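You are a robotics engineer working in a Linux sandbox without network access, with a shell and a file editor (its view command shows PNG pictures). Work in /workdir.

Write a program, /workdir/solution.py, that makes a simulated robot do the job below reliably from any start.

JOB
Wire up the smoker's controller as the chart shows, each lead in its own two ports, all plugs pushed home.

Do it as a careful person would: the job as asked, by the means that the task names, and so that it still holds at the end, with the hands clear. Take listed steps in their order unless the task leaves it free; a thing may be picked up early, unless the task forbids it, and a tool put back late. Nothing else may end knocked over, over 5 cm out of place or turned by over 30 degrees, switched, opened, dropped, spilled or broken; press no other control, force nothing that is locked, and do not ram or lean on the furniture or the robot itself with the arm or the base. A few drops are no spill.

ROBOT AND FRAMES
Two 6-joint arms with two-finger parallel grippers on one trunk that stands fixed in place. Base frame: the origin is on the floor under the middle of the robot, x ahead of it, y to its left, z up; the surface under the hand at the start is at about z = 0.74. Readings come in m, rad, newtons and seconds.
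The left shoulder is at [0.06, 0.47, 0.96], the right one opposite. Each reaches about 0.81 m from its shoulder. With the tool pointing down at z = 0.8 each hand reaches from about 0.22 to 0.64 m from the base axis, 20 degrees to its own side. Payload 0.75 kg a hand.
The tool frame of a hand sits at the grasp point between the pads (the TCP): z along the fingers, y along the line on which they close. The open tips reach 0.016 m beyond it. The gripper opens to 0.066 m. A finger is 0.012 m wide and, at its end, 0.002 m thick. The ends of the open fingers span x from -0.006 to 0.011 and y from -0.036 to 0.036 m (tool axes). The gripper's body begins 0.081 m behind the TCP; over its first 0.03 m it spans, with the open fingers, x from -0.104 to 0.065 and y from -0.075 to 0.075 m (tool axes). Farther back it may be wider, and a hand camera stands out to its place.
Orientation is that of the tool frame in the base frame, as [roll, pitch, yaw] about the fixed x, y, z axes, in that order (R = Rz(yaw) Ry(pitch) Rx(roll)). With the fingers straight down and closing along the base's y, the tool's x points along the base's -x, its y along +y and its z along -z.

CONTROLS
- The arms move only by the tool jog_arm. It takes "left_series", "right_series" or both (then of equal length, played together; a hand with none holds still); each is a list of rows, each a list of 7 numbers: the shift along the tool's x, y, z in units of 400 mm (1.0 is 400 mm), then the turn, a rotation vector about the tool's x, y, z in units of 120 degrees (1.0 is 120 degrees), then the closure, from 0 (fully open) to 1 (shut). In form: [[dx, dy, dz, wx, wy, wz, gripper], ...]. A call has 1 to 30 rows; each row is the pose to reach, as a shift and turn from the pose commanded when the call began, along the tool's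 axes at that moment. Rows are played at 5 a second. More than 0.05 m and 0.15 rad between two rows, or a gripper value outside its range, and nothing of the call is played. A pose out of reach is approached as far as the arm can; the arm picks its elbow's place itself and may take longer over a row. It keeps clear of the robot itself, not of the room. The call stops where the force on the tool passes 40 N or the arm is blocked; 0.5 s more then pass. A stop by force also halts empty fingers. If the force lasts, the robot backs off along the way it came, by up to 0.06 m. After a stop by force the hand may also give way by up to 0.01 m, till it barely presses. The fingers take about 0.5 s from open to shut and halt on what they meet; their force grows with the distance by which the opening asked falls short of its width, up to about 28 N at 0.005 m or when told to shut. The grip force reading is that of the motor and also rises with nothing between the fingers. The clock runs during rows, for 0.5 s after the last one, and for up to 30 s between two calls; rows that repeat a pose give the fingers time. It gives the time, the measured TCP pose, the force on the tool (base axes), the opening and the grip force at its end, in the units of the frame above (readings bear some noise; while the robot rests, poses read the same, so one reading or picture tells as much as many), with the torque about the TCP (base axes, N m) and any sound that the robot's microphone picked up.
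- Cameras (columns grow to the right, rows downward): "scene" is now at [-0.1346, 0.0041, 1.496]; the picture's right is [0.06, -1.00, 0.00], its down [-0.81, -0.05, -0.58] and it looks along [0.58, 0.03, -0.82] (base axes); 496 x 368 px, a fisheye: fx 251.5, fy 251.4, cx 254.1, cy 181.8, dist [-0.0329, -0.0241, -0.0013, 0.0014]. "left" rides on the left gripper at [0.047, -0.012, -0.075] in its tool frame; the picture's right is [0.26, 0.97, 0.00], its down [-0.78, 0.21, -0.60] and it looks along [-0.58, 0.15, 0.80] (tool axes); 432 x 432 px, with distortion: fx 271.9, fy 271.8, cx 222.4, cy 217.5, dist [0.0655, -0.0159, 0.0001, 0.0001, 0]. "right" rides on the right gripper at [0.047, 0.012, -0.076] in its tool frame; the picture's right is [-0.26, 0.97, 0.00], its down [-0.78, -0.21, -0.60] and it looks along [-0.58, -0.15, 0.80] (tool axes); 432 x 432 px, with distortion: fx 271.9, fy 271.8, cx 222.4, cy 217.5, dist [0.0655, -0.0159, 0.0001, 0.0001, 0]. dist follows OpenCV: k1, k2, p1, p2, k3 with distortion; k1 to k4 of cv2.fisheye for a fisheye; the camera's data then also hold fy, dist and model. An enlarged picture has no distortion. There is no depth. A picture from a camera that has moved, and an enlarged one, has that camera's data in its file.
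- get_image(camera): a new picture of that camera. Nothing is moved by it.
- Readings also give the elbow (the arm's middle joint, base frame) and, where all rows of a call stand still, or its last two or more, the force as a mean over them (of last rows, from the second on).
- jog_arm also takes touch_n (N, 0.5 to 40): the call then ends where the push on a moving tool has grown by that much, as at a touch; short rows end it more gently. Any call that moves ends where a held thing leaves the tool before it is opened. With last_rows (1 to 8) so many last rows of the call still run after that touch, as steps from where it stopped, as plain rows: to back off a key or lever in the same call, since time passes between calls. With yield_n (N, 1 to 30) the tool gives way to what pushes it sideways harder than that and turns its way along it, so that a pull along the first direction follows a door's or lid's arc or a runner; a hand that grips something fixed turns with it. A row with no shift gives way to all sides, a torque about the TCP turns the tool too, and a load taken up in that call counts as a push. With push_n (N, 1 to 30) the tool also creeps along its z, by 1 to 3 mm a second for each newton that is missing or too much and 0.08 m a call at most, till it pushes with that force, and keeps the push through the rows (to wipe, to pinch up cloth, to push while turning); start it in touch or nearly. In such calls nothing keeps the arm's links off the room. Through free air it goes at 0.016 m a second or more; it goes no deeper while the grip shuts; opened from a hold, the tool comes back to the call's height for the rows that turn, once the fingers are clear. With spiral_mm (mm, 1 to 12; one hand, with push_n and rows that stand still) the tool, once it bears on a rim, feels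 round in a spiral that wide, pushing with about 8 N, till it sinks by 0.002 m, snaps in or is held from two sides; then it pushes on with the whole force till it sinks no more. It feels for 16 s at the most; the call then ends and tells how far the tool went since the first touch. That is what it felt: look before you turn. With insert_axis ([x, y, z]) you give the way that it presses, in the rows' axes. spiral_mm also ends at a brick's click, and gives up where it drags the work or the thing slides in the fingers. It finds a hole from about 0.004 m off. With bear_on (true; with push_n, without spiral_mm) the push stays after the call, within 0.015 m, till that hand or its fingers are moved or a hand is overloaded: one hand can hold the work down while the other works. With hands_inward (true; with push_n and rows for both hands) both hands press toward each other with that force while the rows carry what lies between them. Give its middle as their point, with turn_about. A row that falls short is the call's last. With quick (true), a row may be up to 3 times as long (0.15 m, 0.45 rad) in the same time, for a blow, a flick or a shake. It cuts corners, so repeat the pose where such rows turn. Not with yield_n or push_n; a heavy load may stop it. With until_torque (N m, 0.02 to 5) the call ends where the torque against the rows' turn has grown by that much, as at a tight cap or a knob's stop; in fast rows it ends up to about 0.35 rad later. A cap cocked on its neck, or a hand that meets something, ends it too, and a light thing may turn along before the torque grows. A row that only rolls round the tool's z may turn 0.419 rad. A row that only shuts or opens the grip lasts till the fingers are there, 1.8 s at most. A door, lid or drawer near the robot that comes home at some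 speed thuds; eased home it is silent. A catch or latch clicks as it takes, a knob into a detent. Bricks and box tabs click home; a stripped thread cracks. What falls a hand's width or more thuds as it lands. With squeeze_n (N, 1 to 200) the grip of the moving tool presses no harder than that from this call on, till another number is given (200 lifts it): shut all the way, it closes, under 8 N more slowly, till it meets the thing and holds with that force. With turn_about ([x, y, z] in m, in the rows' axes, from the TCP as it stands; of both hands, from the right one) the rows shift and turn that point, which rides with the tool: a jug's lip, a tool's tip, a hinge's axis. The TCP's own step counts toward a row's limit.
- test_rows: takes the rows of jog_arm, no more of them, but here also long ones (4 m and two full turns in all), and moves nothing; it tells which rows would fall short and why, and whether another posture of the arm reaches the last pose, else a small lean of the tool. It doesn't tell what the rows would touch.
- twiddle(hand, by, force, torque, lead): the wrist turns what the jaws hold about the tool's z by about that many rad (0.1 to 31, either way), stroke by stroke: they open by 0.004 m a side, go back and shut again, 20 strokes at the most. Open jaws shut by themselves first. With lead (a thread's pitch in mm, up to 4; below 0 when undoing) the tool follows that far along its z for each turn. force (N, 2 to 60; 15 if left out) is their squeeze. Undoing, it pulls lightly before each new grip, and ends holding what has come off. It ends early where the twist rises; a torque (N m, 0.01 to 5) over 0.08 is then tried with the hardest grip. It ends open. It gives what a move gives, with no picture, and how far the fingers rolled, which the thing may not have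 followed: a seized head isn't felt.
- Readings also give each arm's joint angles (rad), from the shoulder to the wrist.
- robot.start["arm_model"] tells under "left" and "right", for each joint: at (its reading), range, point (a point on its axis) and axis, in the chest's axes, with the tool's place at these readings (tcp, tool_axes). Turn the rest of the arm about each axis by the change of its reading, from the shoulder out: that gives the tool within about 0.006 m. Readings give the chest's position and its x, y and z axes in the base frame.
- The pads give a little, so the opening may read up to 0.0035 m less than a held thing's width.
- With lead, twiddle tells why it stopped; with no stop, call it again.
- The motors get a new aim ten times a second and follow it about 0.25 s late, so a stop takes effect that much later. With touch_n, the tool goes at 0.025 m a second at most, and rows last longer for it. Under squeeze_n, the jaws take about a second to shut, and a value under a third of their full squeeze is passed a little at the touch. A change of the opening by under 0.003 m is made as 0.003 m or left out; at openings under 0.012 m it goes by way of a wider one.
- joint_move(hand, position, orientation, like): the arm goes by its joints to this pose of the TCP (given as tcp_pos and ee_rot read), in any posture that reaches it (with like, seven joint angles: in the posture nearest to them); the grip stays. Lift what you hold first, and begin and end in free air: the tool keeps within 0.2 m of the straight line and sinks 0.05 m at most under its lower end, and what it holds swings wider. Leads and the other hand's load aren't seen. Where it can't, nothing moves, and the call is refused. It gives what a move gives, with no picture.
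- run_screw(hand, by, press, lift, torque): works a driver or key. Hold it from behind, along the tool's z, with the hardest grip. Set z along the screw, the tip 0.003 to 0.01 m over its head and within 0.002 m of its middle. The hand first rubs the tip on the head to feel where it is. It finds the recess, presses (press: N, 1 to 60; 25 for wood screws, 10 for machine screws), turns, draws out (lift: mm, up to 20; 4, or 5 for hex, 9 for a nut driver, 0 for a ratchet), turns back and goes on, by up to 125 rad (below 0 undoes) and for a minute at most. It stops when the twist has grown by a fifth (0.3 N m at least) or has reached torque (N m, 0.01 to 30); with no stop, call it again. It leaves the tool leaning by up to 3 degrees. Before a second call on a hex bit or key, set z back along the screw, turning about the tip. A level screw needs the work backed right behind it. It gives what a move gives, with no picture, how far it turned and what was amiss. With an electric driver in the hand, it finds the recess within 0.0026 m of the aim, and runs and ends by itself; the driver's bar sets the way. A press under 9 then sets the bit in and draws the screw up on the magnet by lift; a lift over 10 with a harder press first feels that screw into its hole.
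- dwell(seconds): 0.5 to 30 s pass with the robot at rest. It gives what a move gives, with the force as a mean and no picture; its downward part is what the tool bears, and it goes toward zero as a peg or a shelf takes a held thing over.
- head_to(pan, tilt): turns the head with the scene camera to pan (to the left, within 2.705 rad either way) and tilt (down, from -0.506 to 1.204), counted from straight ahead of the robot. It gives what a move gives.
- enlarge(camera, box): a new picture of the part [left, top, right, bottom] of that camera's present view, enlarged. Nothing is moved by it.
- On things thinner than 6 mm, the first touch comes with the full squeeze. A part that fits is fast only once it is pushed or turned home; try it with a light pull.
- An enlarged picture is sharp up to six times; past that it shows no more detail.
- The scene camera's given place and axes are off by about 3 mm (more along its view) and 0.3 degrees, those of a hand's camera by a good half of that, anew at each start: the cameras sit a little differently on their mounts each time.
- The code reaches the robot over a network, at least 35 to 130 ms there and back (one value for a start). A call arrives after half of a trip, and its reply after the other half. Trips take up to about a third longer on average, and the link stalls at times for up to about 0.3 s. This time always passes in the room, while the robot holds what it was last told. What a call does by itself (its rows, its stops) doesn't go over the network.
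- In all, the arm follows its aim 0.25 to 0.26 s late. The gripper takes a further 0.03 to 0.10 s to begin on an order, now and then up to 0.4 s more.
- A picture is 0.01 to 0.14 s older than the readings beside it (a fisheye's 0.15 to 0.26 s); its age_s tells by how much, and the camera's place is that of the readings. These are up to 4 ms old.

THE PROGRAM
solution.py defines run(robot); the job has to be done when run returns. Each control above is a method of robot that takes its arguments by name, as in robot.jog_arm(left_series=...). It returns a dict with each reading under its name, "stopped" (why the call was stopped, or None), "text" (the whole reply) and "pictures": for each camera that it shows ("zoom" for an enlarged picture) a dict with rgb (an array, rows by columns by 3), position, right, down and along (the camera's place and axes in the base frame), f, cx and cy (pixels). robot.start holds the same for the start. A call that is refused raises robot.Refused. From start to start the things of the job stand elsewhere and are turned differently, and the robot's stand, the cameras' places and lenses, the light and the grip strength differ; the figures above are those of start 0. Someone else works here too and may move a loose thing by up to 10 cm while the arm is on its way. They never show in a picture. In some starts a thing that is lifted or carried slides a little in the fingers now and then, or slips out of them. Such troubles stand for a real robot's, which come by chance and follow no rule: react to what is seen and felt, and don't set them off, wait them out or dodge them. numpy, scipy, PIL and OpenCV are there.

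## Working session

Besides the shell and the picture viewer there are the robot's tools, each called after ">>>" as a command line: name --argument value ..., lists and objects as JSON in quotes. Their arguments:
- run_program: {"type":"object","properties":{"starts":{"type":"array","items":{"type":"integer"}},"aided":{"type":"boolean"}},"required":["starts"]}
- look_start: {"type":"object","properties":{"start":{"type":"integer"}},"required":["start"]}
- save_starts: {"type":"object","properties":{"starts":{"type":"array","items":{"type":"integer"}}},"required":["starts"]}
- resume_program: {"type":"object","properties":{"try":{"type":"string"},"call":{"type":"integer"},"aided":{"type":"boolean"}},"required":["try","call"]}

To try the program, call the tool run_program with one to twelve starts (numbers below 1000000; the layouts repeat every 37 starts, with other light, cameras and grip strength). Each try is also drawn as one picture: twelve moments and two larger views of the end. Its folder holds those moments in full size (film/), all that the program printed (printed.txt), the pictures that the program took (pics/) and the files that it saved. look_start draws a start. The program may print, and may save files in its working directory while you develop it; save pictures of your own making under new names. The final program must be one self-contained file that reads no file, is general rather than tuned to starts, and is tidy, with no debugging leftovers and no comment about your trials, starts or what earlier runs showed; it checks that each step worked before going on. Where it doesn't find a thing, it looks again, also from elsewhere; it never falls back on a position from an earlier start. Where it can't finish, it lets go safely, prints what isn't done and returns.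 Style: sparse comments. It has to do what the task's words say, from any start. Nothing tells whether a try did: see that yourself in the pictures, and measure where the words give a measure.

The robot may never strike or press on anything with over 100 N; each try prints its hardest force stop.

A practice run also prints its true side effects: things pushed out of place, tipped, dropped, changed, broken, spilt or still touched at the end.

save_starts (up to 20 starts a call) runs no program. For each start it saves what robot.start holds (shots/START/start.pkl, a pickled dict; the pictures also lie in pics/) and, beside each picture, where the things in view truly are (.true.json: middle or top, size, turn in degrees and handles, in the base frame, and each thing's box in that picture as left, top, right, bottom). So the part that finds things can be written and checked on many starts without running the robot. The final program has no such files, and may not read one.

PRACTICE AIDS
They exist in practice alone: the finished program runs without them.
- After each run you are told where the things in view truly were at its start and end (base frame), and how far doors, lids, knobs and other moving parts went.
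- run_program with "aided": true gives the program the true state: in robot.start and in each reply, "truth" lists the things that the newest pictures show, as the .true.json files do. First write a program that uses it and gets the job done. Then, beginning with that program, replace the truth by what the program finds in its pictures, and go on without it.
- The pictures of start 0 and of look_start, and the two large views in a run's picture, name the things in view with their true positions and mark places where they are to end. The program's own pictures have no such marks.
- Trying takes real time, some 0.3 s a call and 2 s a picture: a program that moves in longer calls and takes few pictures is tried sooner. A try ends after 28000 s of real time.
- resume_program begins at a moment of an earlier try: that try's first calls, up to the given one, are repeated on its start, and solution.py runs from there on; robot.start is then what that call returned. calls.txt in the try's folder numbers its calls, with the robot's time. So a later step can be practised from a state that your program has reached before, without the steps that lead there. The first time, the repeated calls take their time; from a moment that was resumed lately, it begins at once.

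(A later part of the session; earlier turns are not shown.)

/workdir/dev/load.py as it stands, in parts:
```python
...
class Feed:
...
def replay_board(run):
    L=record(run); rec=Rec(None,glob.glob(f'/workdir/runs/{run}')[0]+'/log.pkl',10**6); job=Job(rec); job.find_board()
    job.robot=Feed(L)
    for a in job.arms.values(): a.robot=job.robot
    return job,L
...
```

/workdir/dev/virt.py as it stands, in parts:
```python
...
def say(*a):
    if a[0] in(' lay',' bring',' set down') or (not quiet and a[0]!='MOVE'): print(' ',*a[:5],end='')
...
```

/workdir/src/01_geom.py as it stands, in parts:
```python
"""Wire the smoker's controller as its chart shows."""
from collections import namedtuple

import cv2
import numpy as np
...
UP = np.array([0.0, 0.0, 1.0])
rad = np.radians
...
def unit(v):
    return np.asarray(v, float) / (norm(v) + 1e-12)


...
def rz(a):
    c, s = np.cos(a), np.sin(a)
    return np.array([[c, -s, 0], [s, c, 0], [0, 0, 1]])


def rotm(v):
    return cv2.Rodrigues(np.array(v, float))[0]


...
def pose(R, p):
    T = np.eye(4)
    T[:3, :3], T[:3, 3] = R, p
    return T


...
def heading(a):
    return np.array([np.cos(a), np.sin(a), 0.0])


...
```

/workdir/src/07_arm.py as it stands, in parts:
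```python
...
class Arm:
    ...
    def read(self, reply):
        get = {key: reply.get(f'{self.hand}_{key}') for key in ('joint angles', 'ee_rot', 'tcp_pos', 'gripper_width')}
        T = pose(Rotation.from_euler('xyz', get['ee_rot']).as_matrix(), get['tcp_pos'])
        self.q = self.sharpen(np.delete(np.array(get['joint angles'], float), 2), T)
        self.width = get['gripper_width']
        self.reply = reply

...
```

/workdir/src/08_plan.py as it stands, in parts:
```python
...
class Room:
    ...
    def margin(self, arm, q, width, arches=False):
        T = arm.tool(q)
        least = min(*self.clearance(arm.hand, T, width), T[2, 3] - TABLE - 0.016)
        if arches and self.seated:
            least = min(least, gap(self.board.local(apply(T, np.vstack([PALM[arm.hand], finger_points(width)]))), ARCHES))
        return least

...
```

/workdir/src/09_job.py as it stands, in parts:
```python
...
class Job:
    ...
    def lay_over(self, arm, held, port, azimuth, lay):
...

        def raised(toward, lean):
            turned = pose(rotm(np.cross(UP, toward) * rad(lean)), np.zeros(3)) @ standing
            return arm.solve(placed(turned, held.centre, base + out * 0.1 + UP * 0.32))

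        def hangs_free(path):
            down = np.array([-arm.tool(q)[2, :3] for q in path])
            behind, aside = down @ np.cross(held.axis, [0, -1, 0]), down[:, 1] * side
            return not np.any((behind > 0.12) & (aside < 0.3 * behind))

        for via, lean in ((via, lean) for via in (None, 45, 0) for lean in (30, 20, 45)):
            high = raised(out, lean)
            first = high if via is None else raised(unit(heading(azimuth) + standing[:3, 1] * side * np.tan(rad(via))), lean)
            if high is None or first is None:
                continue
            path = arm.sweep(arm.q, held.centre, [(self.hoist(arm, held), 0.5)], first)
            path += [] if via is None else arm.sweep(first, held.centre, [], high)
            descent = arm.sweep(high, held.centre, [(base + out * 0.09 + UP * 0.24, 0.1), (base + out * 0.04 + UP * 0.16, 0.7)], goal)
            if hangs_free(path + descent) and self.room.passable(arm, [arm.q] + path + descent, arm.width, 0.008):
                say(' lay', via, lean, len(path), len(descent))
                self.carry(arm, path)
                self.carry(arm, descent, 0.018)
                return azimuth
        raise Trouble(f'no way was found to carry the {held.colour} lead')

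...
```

```bash
cd /workdir; for f in load rec main virt mock show mont plot; do echo "#### $f"; cat dev/$f.py; done; cat dev/build.sh
```

```text
#### load
import sys, pickle, glob, time; sys.path.insert(0,'/workdir/dev')
from mont import mont
for _f in sorted(glob.glob('/workdir/src/0*.py')): exec(compile(open(_f).read(),_f,'exec'))
np.set_printoptions(precision=4,suppress=True,linewidth=170)
exec(open('/workdir/dev/rec.py').read())
def record(run): return pickle.load(open(glob.glob(f'/workdir/runs/{run}')[0]+'/log.pkl','rb'))
class Feed:
    "serves the recorded reply number i to whatever is asked"
    def __init__(s,L): s.L=L; s.start=Rec.unpack(s,L[0][2]); s.i=0
    def __getattr__(s,n): return lambda **k: Rec.unpack(s,s.L[s.i][2])
def hand_view(job,i):
    L=job.robot.L; arm=job.arms[L[i][1]['camera']]
    j=max(k for k in range(i) if 'left_tcp_pos' in L[k][2]); arm.read(L[j][2]); job.robot.i=i
    return arm.look() if L[i][0]=='get_image' else arm.look(np.array([[0,0,0.]]))
def replay_board(run):
    L=record(run); rec=Rec(None,glob.glob(f'/workdir/runs/{run}')[0]+'/log.pkl',10**6); job=Job(rec); job.find_board()
    job.robot=Feed(L)
    for a in job.arms.values(): a.robot=job.robot
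    return job,L
def old_board(s):
    L=record(f'011_start{s}'); wide=View(L[0]['pic']); white=white_point(wide.rgb)
    V=[View(e['pic']) for e in L]
    b=Board(spot_board(wide)[1],V[1:4])
    for v in V: v.white=white; v.T=v.given@b.camera_error
    return b,V,L
#### rec

# ---- dev only: recording and replay
import pickle as _pk, os as _os
class Rec:
    n0 = 0
    def __init__(s, robot, replay=None, upto=0):
        s.robot, s.Refused, s.log, s.queue = robot, getattr(robot, 'Refused', Exception), [], []
        if replay:
            old = _pk.load(open(replay, 'rb'))
            s.log.append(old[0]); s.start = s.unpack(old[0][2]); s.queue = old[1:1 + upto]
        else:
            s.start = robot.start; s.log.append(('start', {}, s.pack(robot.start)))
    def pack(s, r):
        r = dict(r); r['pictures'] = {k: dict(p, rgb=cv2.imencode('.png', p['rgb'])[1]) for k, p in r.get('pictures', {}).items()}; return r
    def unpack(s, r):
        r = dict(r); r['pictures'] = {k: dict(p, rgb=cv2.imdecode(p['rgb'], 1)) for k, p in r['pictures'].items()}; return r
    def __getattr__(s, name):
        def call(**k):
            if s.queue:
                e = s.queue.pop(0); assert e[0] == name, ('replay mismatch', len(s.log), e[0], name)
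                s.log.append(e); return s.unpack(e[2])
            if s.robot is None: raise SystemExit('end of replay')
            r = getattr(s.robot, name)(**k); s.log.append((name, k, s.pack(r))); return r
        return call
    @property
    def n(s): return len(s.log) - 1 + s.n0
    def save(s): _pk.dump(s.log, open('log.pkl', 'wb'))
def say(*a):
    print(*[np.array2string(np.asarray(x, float), precision=4 if np.abs(x).max() < 2 else 1, suppress_small=True, max_line_width=200).replace('  ', ' ') if isinstance(x, (np.ndarray, list, float, np.floating)) else x for x in a], flush=True)
_MINE = ('Job', 'Arm', 'Board', 'Room', 'View', 'Plug', 'Grip', 'Move')
class _Save(_pk.Pickler):
    def persistent_id(s, o):
        if isinstance(o, Rec): return 'ROBOT'
        if isinstance(o, type) and o.__name__ in _MINE: return o.__name__
def mark(job):
    if not isinstance(job.robot, Rec) or job.robot.robot is None: return
    n = max(i for i, e in enumerate(job.robot.log) if e[0] in ('jog_arm', 'dwell', 'head_to', 'start')) + job.robot.n0
    sheets = job.board.sheets; job.board.sheets = {z: np.uint8(np.round(v)) for z, v in sheets.items()}
    with open(f'state_{n}.pkl', 'wb') as f: _Save(f).dump(job)
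    job.board.sheets = sheets; print('MARK', n, 't', round(job.robot.log[n - job.robot.n0][2].get('time', 0)), flush=True)
def restore(path, robot):
    class _Load(_pk.Unpickler):
        def persistent_load(s, k): return robot if k == 'ROBOT' else globals()[k]
    job = _Load(open(path, 'rb')).load(); job.board.sheets = {z: np.float32(v) for z, v in job.board.sheets.items()}
    return job
#### main

RESUME = None
def run(robot):
    rec = Rec(robot)
    try:
        if RESUME:
            rec.n0 = RESUME[1]
            job = restore(f'/workdir/runs/{RESUME[0]}/state_{RESUME[1]}.pkl', rec)
        else:
            job = Job(rec)
            job.prepare()
        job.wire()
        print('DONE')
    except Trouble as t:
        print('GAVE UP', t)
    finally:
        rec.save()
        print('\n' * 2100)
#### virt
"""planner and paths only: perception and contact are stubbed"""
exec(open('/workdir/dev/load.py').read())
import os
WIR={'orange': [1, 6], 'red': [0, 7], 'yellow': [3, 8], 'purple': [2, 9], 'blue': [5, 10], 'green': [4, 11]}
if not os.path.exists('/workdir/dev/layouts.pkl'):
    out=[]
    for s in range(12):
        job,L=replay_board('013_start0'); b,V,_=old_board(s); job.board=b; job.room=Room(b); job.wiring=WIR; job.white=V[0].white
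        it=iter([V[0],V[5],V[6]]); job.scene=lambda *a: next(it); job.survey(); print(s,b.pins[:6])
        out.append((b.T,{c:[(p.centre,p.axis,p.fit) for p in v] for c,v in job.loose.items()},job.strands,job.covered))
    pickle.dump(out,open('/workdir/dev/layouts.pkl','wb'))
quiet=len(sys.argv)>2
_say=say
def say(*a):
    if a[0] in(' lay',' bring',' set down') or (not quiet and a[0]!='MOVE'): print(' ',*a[:5],end='')
def mark(j): pass
def follow(s,path,step=0.04,free=True,hold=0): s.q=np.array(path[-1])
Arm.follow=follow; Arm.play=lambda s,*a,**k: None
def fingers(s,w,rows=3): s.closure=1-w/SPAN; s.width=max(w,0.0137)
Arm.fingers=fingers
class V(Job):
    def survey(s): pass
    def sight(s,arm,plug,spread): return Plug(plug.colour,plug.centre,plug.axis,1)
    def in_hand(s,arm,held): return held
    def insert(s,arm,held,port,az): arm.line(upright(held,az,s.board.ports[port])); s.trail=[]; arm.fingers(RELEASE); s.room.seated[port]=held.colour
    def perform(s,m):
        c=m.grip.plug.colour
        print(f"\n{c:6s} {m.grip.arm.hand[0]} cost {m.cost:.1f} grip {m.grip.cost:.1f} port {m.port}",np.round(np.degrees([m.grip.tilt,m.grip.yaw,m.azimuth or 0,(m.lay or np.pi)-np.pi])),end='')
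        s.robot.n=0; Job.perform(s,m); s.strands[c]=np.zeros((0,3)); s.covered={k:0 for k in s.covered}
        if m.port is None: s.loose[c]=[gripped(c,m.grip.tilt).moved(m.grip.arm.T)]
        elif m.lay is not None: s.loose[c]=[Plug(c,(s.board.ports[m.port]+heading(m.lay)*SPRING)*[1,1,0]+UP*LYING,heading(m.lay),1)]
for k,(T,loose,strands,covered) in enumerate(pickle.load(open('/workdir/dev/layouts.pkl','rb'))):
    if str(k) not in sys.argv[1].split(',') and sys.argv[1]!='all': continue
    job,L=replay_board('013_start0'); job.__class__=V; job.board.T=T; job.wiring=WIR; t0=time.time()
    job.rank(); job.loose={c:[Plug(c,*p) for p in v] for c,v in loose.items()}; job.strands=strands; job.covered=covered
    print('\n== layout',k,T[:2,3],end='')
    try: job.wire()
    except Trouble as t: print('\nGAVE UP',t)
    print(f' {time.time()-t0:.0f}s',end='')
#### mock
"""Kinematic stand-in for the robot, for smoke tests only."""
import pickle, sys, os, numpy as np
exec(open('/workdir/dev/load.py').read())
class Refused(Exception): pass
class Mock:
    Refused=Refused
    def __init__(s, start=0):
        s.start=pickle.load(open(f'/workdir/shots/{start}/start.pkl','rb')); s.L=pickle.load(open(f'/workdir/runs/011_start{start}/log.pkl','rb'))
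        s.q={h:np.delete(np.array(s.start[h+'_joint angles']),2) for h in SIDE}; s.t=0; s.w={h:0.066 for h in SIDE}; s.k=0
        s.V=[View(l['pic']) for l in s.L]; s.mount={h:inv(fk(h,s.q[h]))@View(s.start['pictures'][h]).T for h in SIDE}
    def reply(s):
        r={k:v for k,v in s.start.items()}; r['pictures']={}; r['time']=s.t
        for h in SIDE:
            T=fk(h,s.q[h]); r[h+'_tcp_pos']=list(T[:3,3]); r[h+'_ee_rot']=list(Rotation.from_matrix(T[:3,:3]).as_euler('xyz'))
            r[h+'_joint angles']=list(np.insert(s.q[h],2,0)); r[h+'_gripper_width']=s.w[h]
        return r
    def head_to(s,**k): return s.reply()
    def dwell(s,**k): return s.reply()
    def test_rows(s,**k): return dict(text='ok')
    def jog_arm(s,**k):
        for h in SIDE:
            rows=k.get(h+'_series')
            if rows is None: continue
            assert 1<=len(rows)<=30
            T0=fk(h,s.q[h]); P=T0
            for r in rows:
                T=T0@pose(rotm(np.array(r[3:6])*2.0944),np.array(r[:3])*0.4)
                if np.linalg.norm((T-P)[:3,3])>0.05 or np.linalg.norm(rotv(T[:3,:3]@P[:3,:3].T))>0.15: raise Refused('step')
                P=T; c=ik(h,T)
                if c: s.q[h]=min(c,key=lambda a:np.abs(a-s.q[h]).sum())
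                s.w[h]=0.066*(1-r[6]); s.t+=0.2
        return s.reply()
    def render(s,camera,box=None):
        p=dict(s.L[0]['pic'] if camera=='scene' else s.start['pictures'][camera])
        if camera!='scene':
            T=fk(camera,s.q[camera])@s.mount[camera]; p.update(position=T[:3,3],right=T[:3,0],down=T[:3,1],along=T[:3,2])
        n=496 if camera=='scene' else 432
        if box:
            xy=View(p).sights(np.reshape(box,(2,2)))[:,:2]; f=n/np.abs(xy[1]-xy[0]).max()
            p=dict(p,f=f,fy=f,cx=n/2-xy.mean(0)[0]*f,cy=n/2-xy.mean(0)[1]*f,dist=None,model=None,rgb=np.zeros((n,n,3),np.uint8))
        elif camera=='scene': return p
        v=View(p); uv=np.dstack(np.meshgrid(np.arange(n),np.arange(n))).astype(float)
        if camera=='scene': P=v.on_plane(uv,0.78)
        else:
            B=spot_board(s.V[0])[1] if not hasattr(s,'B') else s.B; s.B=B
            P=v.on_plane(uv,LYING)
            for z,bl in ((BOX_TOP,BOXES),(UNIT_TOP,[UNIT])):
                Q=v.on_plane(uv,z); m=sum(within(apply(inv(B),Q),b,0.004) for b in bl)>0; P[m]=Q[m]
        return dict(p,rgb=np.uint8(mosaic(s.V,P)[0]))
    def get_image(s,camera): return dict(stopped=None,text='',pictures={camera:s.render(camera)})
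    def enlarge(s,camera,box): return dict(stopped=None,text='',pictures={'zoom':s.render(camera,box)})
if __name__=='__main__':
    import runpy; os.chdir('/tmp'); m=Mock(int(sys.argv[1]) if sys.argv[1:] else 0); runpy.run_path('/workdir/solution.py')['run'](m); print('mock ok',m.t)
#### show
"""show.py RUN sel cols size : pictures of a recorded run by call number"""
import sys,pickle,glob,cv2,numpy as np
sys.path.insert(0,'/workdir/dev'); from mont import mont
L=pickle.load(open(glob.glob(f'/workdir/runs/{sys.argv[1]}')[0]+'/log.pkl','rb'))
sel=set()
for part in sys.argv[2].split(','):
    a,_,b=part.partition('-'); sel|=set(range(int(a),int(b or a)+1))
only=sys.argv[5] if len(sys.argv)>5 else None
ims,lab=[],[]
for i,(n,k,r) in enumerate(L):
    if i in sel and i and r['pictures'] and (not only or (only=='hand')!=(k['camera']=='scene')):
        ims.append((255*(cv2.imdecode(list(r['pictures'].values())[0]['rgb'],1)[...,::-1]/255.)**0.8).astype(np.uint8)); lab.append(f"{i} {k['camera']}")
mont(ims,int(sys.argv[3]),int(sys.argv[4]),labels=lab); print(len(ims))
#### mont
import sys, cv2, glob, numpy as np
def mont(ims, cols=3, size=496, out='/workdir/pics/m.png', labels=None):
    o=[]
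    for i,im in enumerate(ims):
        s=size/max(im.shape[:2]); im=cv2.resize(im,None,fx=s,fy=s,interpolation=cv2.INTER_AREA if s<1 else cv2.INTER_CUBIC)
        c=np.zeros((size,size,3),np.uint8); c[:im.shape[0],:im.shape[1]]=im[:size,:size]
        if labels: cv2.putText(c,str(labels[i]),(4,16),0,0.5,(0,255,255),1,cv2.LINE_AA)
        o.append(c)
    while len(o)%cols: o.append(np.zeros_like(o[0]))
    cv2.imwrite(out,np.vstack([np.hstack(o[i:i+cols]) for i in range(0,len(o),cols)]))
if __name__=='__main__':
    run=glob.glob(f'/workdir/runs/{sys.argv[1]}*')[0]
    f=sorted(glob.glob(run+'/pics/*.png'))
    if len(sys.argv)>2 and sys.argv[2]!='all':
        sel=sys.argv[2]
        if '-' in sel:
            a,b=map(int,sel.split('-')); f=[x for x in f if a<=int(x.split('/')[-1].split('_')[0])<=b]
        else:
            n=set(map(int,sel.split(','))); f=[x for x in f if int(x.split('/')[-1].split('_')[0]) in n]
    cols=int(sys.argv[3]) if len(sys.argv)>3 else 3
    size=int(sys.argv[4]) if len(sys.argv)>4 else 496
    mont([cv2.imread(x) for x in f],cols,size,labels=[x.split('/')[-1][:-4] for x in f])
#### plot
import cv2,numpy as np
def scatter(x,y,title='',c=None,w=420,h=230,xl=None,yl=None):
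    im=np.full((h,w,3),255,np.uint8); x=np.array(x,float); y=np.array(y,float)
    xl=xl or (x.min()-1,x.max()+1); yl=yl or (y.min()-1,y.max()+1)
    X=lambda v:int(35+(v-xl[0])/(xl[1]-xl[0])*(w-45)); Y=lambda v:int(h-18-(v-yl[0])/(yl[1]-yl[0])*(h-36))
    def ticks(l):
        s=10**np.floor(np.log10((l[1]-l[0])/3)); s*=[m for m in (1,2,5,10) if (l[1]-l[0])/(s*m)<9][0]; return np.arange(np.ceil(l[0]/s)*s,l[1],s)
    for t in ticks(xl): cv2.line(im,(X(t),15),(X(t),h-18),(220,220,220) if abs(t)>1e-9 else (120,120,120)); cv2.putText(im,f'{t:g}',(X(t)-8,h-4),0,.35,(0,0,0),1,cv2.LINE_AA)
    for t in ticks(yl): cv2.line(im,(35,Y(t)),(w-10,Y(t)),(220,220,220) if abs(t)>1e-9 else (120,120,120)); cv2.putText(im,f'{t:.3g}',(2,Y(t)+4),0,.35,(0,0,0),1,cv2.LINE_AA)
    for k,(a,b) in enumerate(zip(x,y)): cv2.circle(im,(X(a),Y(b)),2,[(200,0,0),(0,0,220),(0,150,0),(0,150,220)][int(c[k]) if c is not None else 0],-1,cv2.LINE_AA)
    cv2.putText(im,title,(40,12),0,.4,(0,0,0),1,cv2.LINE_AA); return im
def sheet(ims,cols): cv2.imwrite('/workdir/pics/m.png',np.vstack([np.hstack(ims[i:i+cols]) for i in range(0,len(ims),cols)]))
#!/bin/bash
cd /workdir; cat src/0*.py dev/rec.py "$@" > solution.py; python3 -m py_compile solution.py && echo built
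```

View /workdir/start0/pics/000_scene.png

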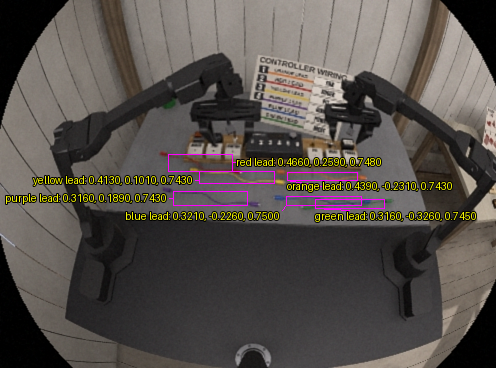

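```bash
cd /workdir; python3 - <<'E'
s=open('dev/virt.py').read()
s=s.replace("quiet=len(sys.argv)>2","import copy\nBASE,L=replay_board('013_start0'); BASE.robot=None\nfor a in BASE.arms.values(): a.robot=None\nquiet=len(sys.argv)>2")
s=s.replace("    job,L=replay_board('013_start0'); job.__class__=V;","    job=copy.deepcopy(BASE); job.robot=Feed(L); job.__class__=V;")
open('dev/virt.py','w').write(s)
E
time python3 dev/virt.py 0,7,11 q
```

```text
== layout 0 [ 0.5057 -0.0404]
purple l cost 0.3 grip 0.0 port 2 [ 40.   0.  20. -40.]   lay None 30 28 10
purple l cost -6.5 grip 0.3 port 9 [ 40. -15. -30.   0.]   bring 0.13 0.5 23
orange r cost 0.8 grip 0.2 port 6 [ 40.   0.  30. -30.]   lay None 30 28 11
orange l cost -6.4 grip 0.6 port 1 [ 32. -15.   0.   0.]   bring 0.13 0.5 39
blue   r cost 0.8 grip 0.0 port 10 [ 40.   0. -20.  40.]   lay None 30 30 10
blue   r cost -6.5 grip 0.4 port 5 [ 40.  15. -10.   0.]   bring 0.13 0.5 41
green  r cost 0.3 grip 0.0 port 4 [ 40.   0. -40.  20.]   lay None 30 34 10
green  r cost -6.9 grip 0.1 port 11 [40.  0.  0.  0.]   bring 0.13 0.5 29
red    l cost 0.9 grip 0.6 port 0 [ 32. -15.  20. -40.]   lay 45 30 40 10
red    l cost -6.7 grip 0.2 port 7 [ 32.   0. -10.   0.]   bring 0.13 0.5 29
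yellow l cost 1.1 grip 0.2 port 8 [ 40.   0. -20.  40.]   lay None 30 24 12
yellow r cost -6.4 grip 0.6 port 3 [32. 15.  0.  0.]   bring 0.13 0.5 39 13s
== layout 7 [ 0.4576 -0.0856]
blue   r cost 0.5 grip 0.0 port 5 [ 40.   0. -20.  40.]   lay 45 30 41 14
blue   r cost -6.8 grip 0.2 port 10 [32.  0.  0.  0.]   bring 0.13 0.5 31
yellow l cost 0.5 grip 0.0 port 8 [ 40.   0. -30.  30.]   lay None 30 24 11
yellow r cost -6.7 grip 0.3 port 3 [40. 15.  0.  0.]   bring 0.13 0.5 39
red    l cost 0.7 grip 0.0 port 0 [ 40.   0.  10. -50.]   lay 45 30 39 10
red    l cost -6.7 grip 0.2 port 7 [ 32.   0. -10.   0.]   bring 0.13 0.5 28
orange r cost 1.3 grip 0.4 port 6 [ 32.   0.  10. -50.]   lay None 30 22 12
orange l cost -6.5 grip 0.5 port 1 [ 32. -15.   0.   0.]   bring 0.13 0.5 37
purple l cost 1.4 grip 0.3 port 2 [ 40. -15. -20.  40.]   lay None 30 22 14
purple r cost -5.8 grip 1.2 port 9 [24.  0.  0.  0.]   bring 0.13 0.5 35
green  r cost 2.4 grip 2.1 port 4 [ 40. -30. -40.  20.]   lay 45 30 32 10
green  r cost -6.9 grip 0.1 port 11 [40.  0.  0.  0.]   bring 0.13 0.5 31 14s
== layout 11 [ 0.553 -0.142]
red    l cost -2.2 grip 0.0 port 0 [ 40.   0.  20. -40.]   lay 45 30 36 10
red    l cost -3.8 grip 0.2 port 7 [ 32.   0. -40.   0.]   bring 0.13 0.5 22
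green  r cost 0.3 grip 0.0 port 4 [ 40.   0.  40. -20.]   lay None 30 34 10
green  r cost -6.9 grip 0.1 port 11 [40.  0.  0.  0.]   bring 0.13 0.5 31
blue   r cost 0.7 grip 0.4 port 5 [ 40. -15. -20.  40.]   lay None 20 20 24
blue   r cost -6.8 grip 0.2 port 10 [32.  0.  0.  0.]   bring 0.13 0.5 35
yellow r cost 1.5 grip 1.2 port 3 [ 24.   0. -40.  20.]   lay None 30 32 10
yellow r cost -6.9 grip 0.1 port 8 [40.  0.  0.  0.]   bring 0.13 0.5 29
purple l cost 1.8 grip 0.0 port 2 [ 40.   0. -20.  40.]   lay None 30 23 11
purple r cost -5.1 grip 1.9 port 9 [24.  0.  0.  0.]   bring 0.13 0.5 39
orange r cost 4.9 grip 0.5 port 1 [ 32.  15.  40. -20.]   lay None 30 30 11
orange l cost -6.0 grip 0.3 port 6 [ 32.   0. -30.   0.]   bring 0.13 0.5 25 12s
real	0m39.902s
user	0m39.972s
sys	0m0.136s
```

```bash
cd /workdir; time python3 dev/virt.py 1,2,3,4,5,6,8,9,10 q | grep -v "bring 0.13 0.5\|lay None 30\|lay 45 30"; dev/build.sh dev/main.py
```

```text
== layout 1 [ 0.5065 -0.0428]
orange r cost 0.8 grip 0.0 port 6 [ 40.   0.  20. -40.]Trying again: no way was found to carry the orange lead.

orange r cost 1.6 grip 0.8 port 6 [ 40. -15.  20. -40.]Trying again: no way was found to carry the orange lead.

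== layout 2 [0.5082 0.0046]
== layout 3 [ 0.4958 -0.0425]
orange r cost 1.0 grip 0.3 port 6 [ 40.  15.  20. -40.]Trying again: no way was found to carry the orange lead.

== layout 4 [0.5086 0.0116]
green  r cost 0.3 grip 0.0 port 4 [ 40.   0. -40.  20.]   lay None 20 24 10
purple l cost 0.4 grip 0.0 port 2 [ 40.   0.  40. -20.]   lay None 20 24 10
== layout 5 [ 0.5049 -0.0411]
== layout 6 [ 0.4579 -0.0901]
purple l cost 0.6 grip 0.0 port 2 [ 40.   0.  20. -40.]   lay None 20 22 10
yellow l cost 0.8 grip 0.1 port 8 [ 40.   0. -20.  40.]Trying again: no way was found to carry the yellow lead.

yellow l cost 1.0 grip 0.2 port 8 [ 32.   0. -20.  40.]Trying again: no way was found to carry the yellow lead.

yellow l cost 2.5 grip 1.8 port 8 [ 40. -15. -20.  40.]Trying again: no way was found to carry the yellow lead.

yellow l cost 2.7 grip 2.0 port 8 [ 32.  15. -20.  40.]Trying again: no way was found to carry the yellow lead.

== layout 8 [0.4531 0.0082]
orange r cost 1.2 grip 0.0 port 6 [ 40.   0.  20. -40.]Trying again: no way was found to carry the orange lead.

orange r cost 2.4 grip 1.2 port 6 [ 40.  15.  20. -40.]Trying again: no way was found to carry the orange lead.

orange r cost 3.0 grip 2.0 port 6 [ 32.  15.  20. -40.]Trying again: no way was found to carry the orange lead.

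orange r cost 4.1 grip 3.1 port 6 [ 32.   0.  20. -40.]Trying again: no way was found to carry the orange lead.

orange r cost 5.3 grip 4.3 port 6 [ 24. -15.  20. -40.]Trying again: no way was found to carry the orange lead.

orange r cost 7.3 grip 6.3 port 6 [ 24.  30.  20. -40.]Trying again: no way was found to carry the orange lead.

== layout 9 [ 0.5001 -0.0399]
== layout 10 [ 0.4988 -0.0377]
purple l cost 0.5 grip 0.0 port 2 [ 40.   0. -60.   0.]   lay 45 20 33 18
orange r cost 0.9 grip 0.1 port 6 [ 40.   0.  20. -40.]Trying again: no way was found to carry the orange lead.

orange r cost 1.3 grip 0.5 port 6 [ 40. -15.  20. -40.]Trying again: no way was found to carry the orange lead.

built
real	1m53.628s
user	1m53.657s
sys	0m0.160s
```

```bash
cd /workdir; cp src/09_job.py /tmp/09.bak; python3 - <<'E'
s=open('src/09_job.py').read()
s=s.replace("            if high is None or first is None:\n                continue\n","            if high is None or first is None:\n                print('  none',via,lean,high is None)\n                continue\n")
s=s.replace("            if hangs_free(path + descent) and","            print('  try',via,lean,hangs_free(path),hangs_free(descent),[round(self.room.margin(arm,q,arm.width),3) for q in path+descent if self.room.margin(arm,q,arm.width)<0.008],np.round(high,2))\n            if hangs_free(path + descent) and")
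open('src/09_job.py','w').write(s)
E
python3 dev/virt.py 8 q | grep -A10 "orange r cost 1.2"; python3 dev/virt.py 6 q | grep -A10 "yellow l cost 0.8";  cp /tmp/09.bak src/09_job.py
```

```text
orange r cost 1.2 grip 0.0 port 6 [ 40.   0.  20. -40.]  none None 30 True
  none None 20 True
  none None 45 True
  none 45 30 True
  none 45 20 True
  none 45 45 True
  none 0 30 True
  none 0 20 True
  none 0 45 True
Trying again: no way was found to carry the orange lead.

yellow l cost 0.8 grip 0.1 port 8 [ 40.   0. -20.  40.]  none None 30 True
  none None 20 True
  none None 45 True
  none 45 30 True
  none 45 20 True
  none 45 45 True
  none 0 30 True
  none 0 20 True
  none 0 45 True
Trying again: no way was found to carry the yellow lead.
```

```bash
cd /workdir; python3 - <<'E'
s=open('src/09_job.py').read()
s=s.replace("""        def raised(toward, lean):
            turned = pose(rotm(np.cross(UP, toward) * rad(lean)), np.zeros(3)) @ standing
""","""        def raised(toward, lean, swing):
            turned = pose(rotm(np.cross(UP, toward) * rad(lean)) @ rz(rad(swing)), np.zeros(3)) @ standing
""")
s=s.replace("""        for via, lean in ((via, lean) for via in (None, 45, 0) for lean in (30, 20, 45)):
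            high = raised(out, lean)
            first = high if via is None else raised(unit(heading(azimuth) + standing[:3, 1] * side * np.tan(rad(via))), lean)
""","""        for swing, via, lean in product((0, 20, -20, 40, -40), (None, 45, 0), (30, 20, 45)):
            high = raised(out, lean, swing)
            first = high if via is None else raised(unit(heading(azimuth) + standing[:3, 1] * side * np.tan(rad(via))), lean, swing)
""")
s=s.replace("say(' lay', via, lean, len(path), len(descent))","say(' lay', via, lean, swing, len(path), len(descent))")
open('src/09_job.py','w').write(s)
s=open('src/01_geom.py').read()
s=s.replace("from collections import namedtuple\n","from collections import namedtuple\nfrom itertools import product\n")
open('src/01_geom.py','w').write(s)
E
python3 dev/virt.py 1,6,8 q | grep -v "bring 0.13 0.5\|lay None 30 0\|lay 45 30 0"; dev/build.sh dev/main.py
```

```text
== layout 1 [ 0.5065 -0.0428]
orange r cost 0.8 grip 0.0 port 6 [ 40.   0.  20. -40.]   lay None 30 20 29
== layout 6 [ 0.4579 -0.0901]
purple l cost 0.6 grip 0.0 port 2 [ 40.   0.  20. -40.]   lay None 20 0 22
yellow l cost 0.8 grip 0.1 port 8 [ 40.   0. -20.  40.]   lay None 20 -20 26
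== layout 8 [0.4531 0.0082]
orange r cost 1.2 grip 0.0 port 6 [ 40.   0.  20. -40.]Trying again: no way was found to carry the orange lead.

orange r cost 2.4 grip 1.2 port 6 [ 40.  15.  20. -40.]Trying again: no way was found to carry the orange lead.

orange r cost 3.0 grip 2.0 port 6 [ 32.  15.  20. -40.]   lay None 30 20 21
built
```

>>> run_program --starts '[0,2,5,7]'

```text
start 0: the program ran to its end; ended at 455 s after 352 calls; force stops 0; side effects: wc orange lead b is still touched; wc orange lead is still touched; picture: runs/019_start0/film.png
truly, at the start (base frame, m): red lead middle [0.466, 0.259, 0.748]; red plug middle [0.433, 0.097, 0.747], turned 165.0 degrees; orange lead middle [0.439, -0.231, 0.743]; orange plug middle [0.442, -0.065, 0.747], turned 9.0 degrees; orange plug middle [0.435, -0.396, 0.747], turned 2.0 degrees; purple lead middle [0.316, 0.189, 0.743]; purple plug middle [0.335, 0.354, 0.747], turned 3.0 degrees; purple plug middle [0.296, 0.025, 0.747], turned -4.0 degrees; yellow lead middle [0.413, 0.101, 0.743]; yellow plug middle [0.432, 0.268, 0.747], turned 3.0 degrees; yellow plug middle [0.395, -0.066, 0.747], turned -3.0 degrees; green lead middle [0.316, -0.326, 0.745]; green plug middle [0.294, -0.158, 0.747], turned 5.0 degrees; green plug middle [0.33, -0.495, 0.747], turned -177.0 degrees; blue lead middle [0.321, -0.226, 0.75]; blue plug middle [0.327, -0.059, 0.747], turned -4.0 degrees
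truly, at the end (base frame, m): red lead middle [0.466, 0.259, 0.749]; orange lead middle [0.494, -0.016, 0.802]; orange plug middle [0.515, 0.046, 0.826], turned 42.0 degrees; purple lead middle [0.502, 0.221, 0.813]; purple plug middle [0.503, 0.12, 0.797], turned -165.0 degrees; yellow lead middle [0.417, 0.1, 0.743]; green lead middle [0.316, -0.326, 0.744]; blue lead middle [0.328, -0.226, 0.744]; wiring chart middle [0.78, -0.143, 0.873], turned -107.0 degrees
1.9263 -1.6777 0.9659]
 no port 0.
 in hand 1 0.65 [2.4 0.2 9.9] [ 0.3 42.7] 0.0137
 dab [-2. 0.] [-1.8873 1.6028 0.9526]
  press [-1.5178 1.621  0.9479]
 dab [-2. -0.5] [-1.6514 -0.1279 0.8127]
  press [-1.4658 -0.1449 0.7819]
 dab [ 0. -2.] [-0.6143 -0.7066 1.0169]
  press [-0.4029 -0.5972 1.002 ]
Trying again: the orange plug does not enter its port.
GAVE UP the right arm does not reach there

start 2: the program ran to its end; ended at 636 s after 477 calls; force stops 1, the hardest at 40 N; side effects: none; picture: runs/019_start2/film.png
truly, at the start (base frame, m): red lead middle [0.355, 0.235, 0.743]; red plug middle [0.355, 0.401, 0.747], turned 4.0 degrees; red plug middle [0.355, 0.069, 0.747], turned 6.0 degrees; orange lead middle [0.458, -0.281, 0.744]; orange plug middle [0.411, -0.122, 0.748], turned -150.0 degrees; purple lead middle [0.414, 0.349, 0.743]; purple plug middle [0.401, 0.514, 0.747], turned 14.0 degrees; purple plug middle [0.426, 0.184, 0.747], turned 8.0 degrees; yellow lead middle [0.456, 0.254, 0.743]; yellow plug middle [0.449, 0.422, 0.747], turned 0.0 degrees; yellow plug middle [0.438, 0.086, 0.747], turned 0.0 degrees; green lead middle [0.298, -0.167, 0.743]; green plug middle [0.314, -0.334, 0.747], turned 12.0 degrees; blue lead middle [0.404, -0.213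, 0.743]; blue plug middle [0.449, -0.054, 0.747], turned -11.0 degrees; blue plug middle [0.359, -0.373, 0.747], turned -3.0 degrees
truly, at the end (base frame, m): red lead middle [0.507, 0.264, 0.779]; orange lead middle [0.54, 0.174, 0.816]; purple lead middle [0.508, 0.101, 0.824]; purple plug middle [0.516, -0.008, 0.814], turned -72.0 degrees; yellow lead middle [0.504, -0.082, 0.836]; yellow plug middle [0.516, 0.027, 0.812], turned -12.0 degrees; green lead middle [0.499, -0.175, 0.834]; green plug middle [0.503, -0.225, 0.795], turned -33.0 degrees; green plug middle [0.516, -0.078, 0.812], turned -136.0 degrees; blue lead middle [0.506, -0.18, 0.842]; blue plug middle [0.503, -0.298, 0.798], turned 163.0 degrees
] [ 0.5 30.5] 0.0136
 push 8 [ 0.1 -0.1 3.8] [ 3.  3. 13.5] 
 push 12 [ 0.164 -0.1831 -0.3738] [ 5.6 8.7 17.3] snap
 in hand 1 0.6813 [ 3.7 -1.5 8.6] [ 3.1 30.3] 0.0234
 standing True [-1.5942 0.0132 -0.8134] [-0.0114 0.0463 -0.9989]
MARK 474 t 636
survey red0:0.449/0.322/174/0.95,0.574/0.331/0/0.74 ora8:0.451/0.196/-162/0.91 yel0:0.423/-0.162/-168/0.94
options
GAVE UP no loose plug can be taken

start 5: the program ran to its end; ended at 712 s after 534 calls; force stops 0; side effects: none; picture: runs/019_start5/film.png
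truly, at the start (base frame, m): red lead middle [0.361, 0.234, 0.743]; red plug middle [0.342, 0.399, 0.747], turned 11.0 degrees; red plug middle [0.38, 0.07, 0.747], turned 13.0 degrees; orange lead middle [0.456, -0.303, 0.743]; orange plug middle [0.43, -0.137, 0.747], turned 16.0 degrees; purple lead middle [0.279, 0.161, 0.743]; purple plug middle [0.288, 0.327, 0.747], turned 7.0 degrees; yellow lead middle [0.429, 0.132, 0.743]; yellow plug middle [0.398, 0.297, 0.747], turned 21.0 degrees; yellow plug middle [0.461, -0.033, 0.747], turned 14.0 degrees; green lead middle [0.273, -0.311, 0.743]; green plug middle [0.286, -0.479, 0.747], turned 12.0 degrees; blue lead middle [0.374, -0.176, 0.743]; blue plug middle [0.408, -0.014, 0.747], turned -10.0 degrees; blue plug middle [0.338, -0.338, 0.747], turned 143.0 degrees
truly, at the end (base frame, m): red lead middle [0.511, 0.152, 0.831]; red plug middle [0.517, 0.014, 0.816], turned 5.0 degrees; orange lead middle [0.532, 0.076, 0.838]; purple lead middle [0.526, 0.051, 0.842]; purple plug middle [0.516, -0.057, 0.814], turned -10.0 degrees; yellow lead middle [0.494, -0.12, 0.803]; yellow plug middle [0.516, -0.023, 0.812], turned -16.0 degrees; yellow plug middle [0.458, -0.259, 0.748], turned 174.0 degrees; green lead middle [0.504, -0.225, 0.847]; green plug middle [0.503, -0.275, 0.795], turned 143.0 degrees; blue lead middle [0.513, -0.228, 0.827]; blue plug middle [0.517, -0.095, 0.816], turned 120.0 degrees; blue plug middle [0.503, -0.348, 0.798], turned 165.0 degrees
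0.7188 [ 6.6 -0.2 13.4] [-0.2 48.7] 0.0135
 push 8 [-1.5 -0.1 3.5] [-8.6 -8.8 16.3] 
 push 12 [-1.6 -0.1 2.1] [-9.3 -8.3 25.3] 
 push 16 [-2.2 -0.1 -2.5] [-6.5 -6.7 27. ] snap
 in hand 7 0.7375 [8.2 0.7 9.8] [ 0.3 48.7] 0.0231
 standing True [-4.7 0.  0.4] [-0.0073 0.0022 -1.  ]
MARK 531 t 712
survey ora0:0.467/0.117/-168/0.81 yel0:0.459/-0.259/-96/0.88
options
GAVE UP no loose plug can be taken

start 7: the program ran to its end; ended at 823 s after 662 calls; force stops 1, the hardest at 40 N; side effects: none; picture: runs/019_start7/film.png
truly, at the start (base frame, m): red lead middle [0.375, 0.205, 0.743]; red plug middle [0.368, 0.37, 0.747], turned 6.0 degrees; red plug middle [0.38, 0.039, 0.747], turned 9.0 degrees; orange lead middle [0.387, -0.323, 0.743]; orange plug middle [0.358, -0.156, 0.747], turned 13.0 degrees; orange plug middle [0.421, -0.486, 0.747], turned -174.0 degrees; purple lead middle [0.26, 0.216, 0.743]; purple plug middle [0.259, 0.382, 0.747], turned 10.0 degrees; purple plug middle [0.262, 0.05, 0.747], turned 4.0 degrees; yellow lead middle [0.309, 0.129, 0.743]; yellow plug middle [0.329, 0.296, 0.747], turned 3.0 degrees; yellow plug middle [0.288, -0.037, 0.747], turned -4.0 degrees; green lead middle [0.225, -0.363, 0.743]; green plug middle [0.24, -0.531, 0.747], turned 12.0 degrees; blue lead middle [0.26, -0.201, 0.743]; blue plug middle [0.225, -0.039, 0.747], turned 14.0 degrees
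truly, at the end (base frame, m): red lead middle [0.465, 0.103, 0.827]; red plug middle [0.466, -0.036, 0.815], turned 22.0 degrees; orange lead middle [0.509, 0.079, 0.85]; orange plug middle [0.466, -0.003, 0.814], turned 18.0 degrees; purple lead middle [0.474, 0.014, 0.831]; purple plug middle [0.453, 0.07, 0.797], turned 152.0 degrees; yellow lead middle [0.481, -0.176, 0.877]; green lead middle [0.456, -0.264, 0.83]; green plug middle [0.453, -0.325, 0.802], turned 94.0 degrees; blue lead middle [0.464, -0.276, 0.823]; blue plug middle [0.453, -0.398, 0.798], turned 150.0 degrees
 -3.6]
 in hand 1 0.7937 [ 1.5 -0.1 11.9] [ 0.4 43.7] 0.0137
 push 8 [-1.1 -0.1 5.4] [-0.3 -2.2 11.4] 
 push 12 [-0.8 -0.1 3. ] [-2.1 -0.5 19.4] 
 push 16 [-0.9516 0.0026 -1.2988] [-1.5 0.2 25.9] snap
 in hand 1 0.775 [2.6 0.6 9.9] [ 0.3 41.1] 0.0236
 standing True [-3.4 0.5 -0.6] [-0.0534 0.0028 -0.9986]
MARK 659 t 823
survey pur0:0.396/-0.025/168/0.94
options
GAVE UP no loose plug can be taken
```

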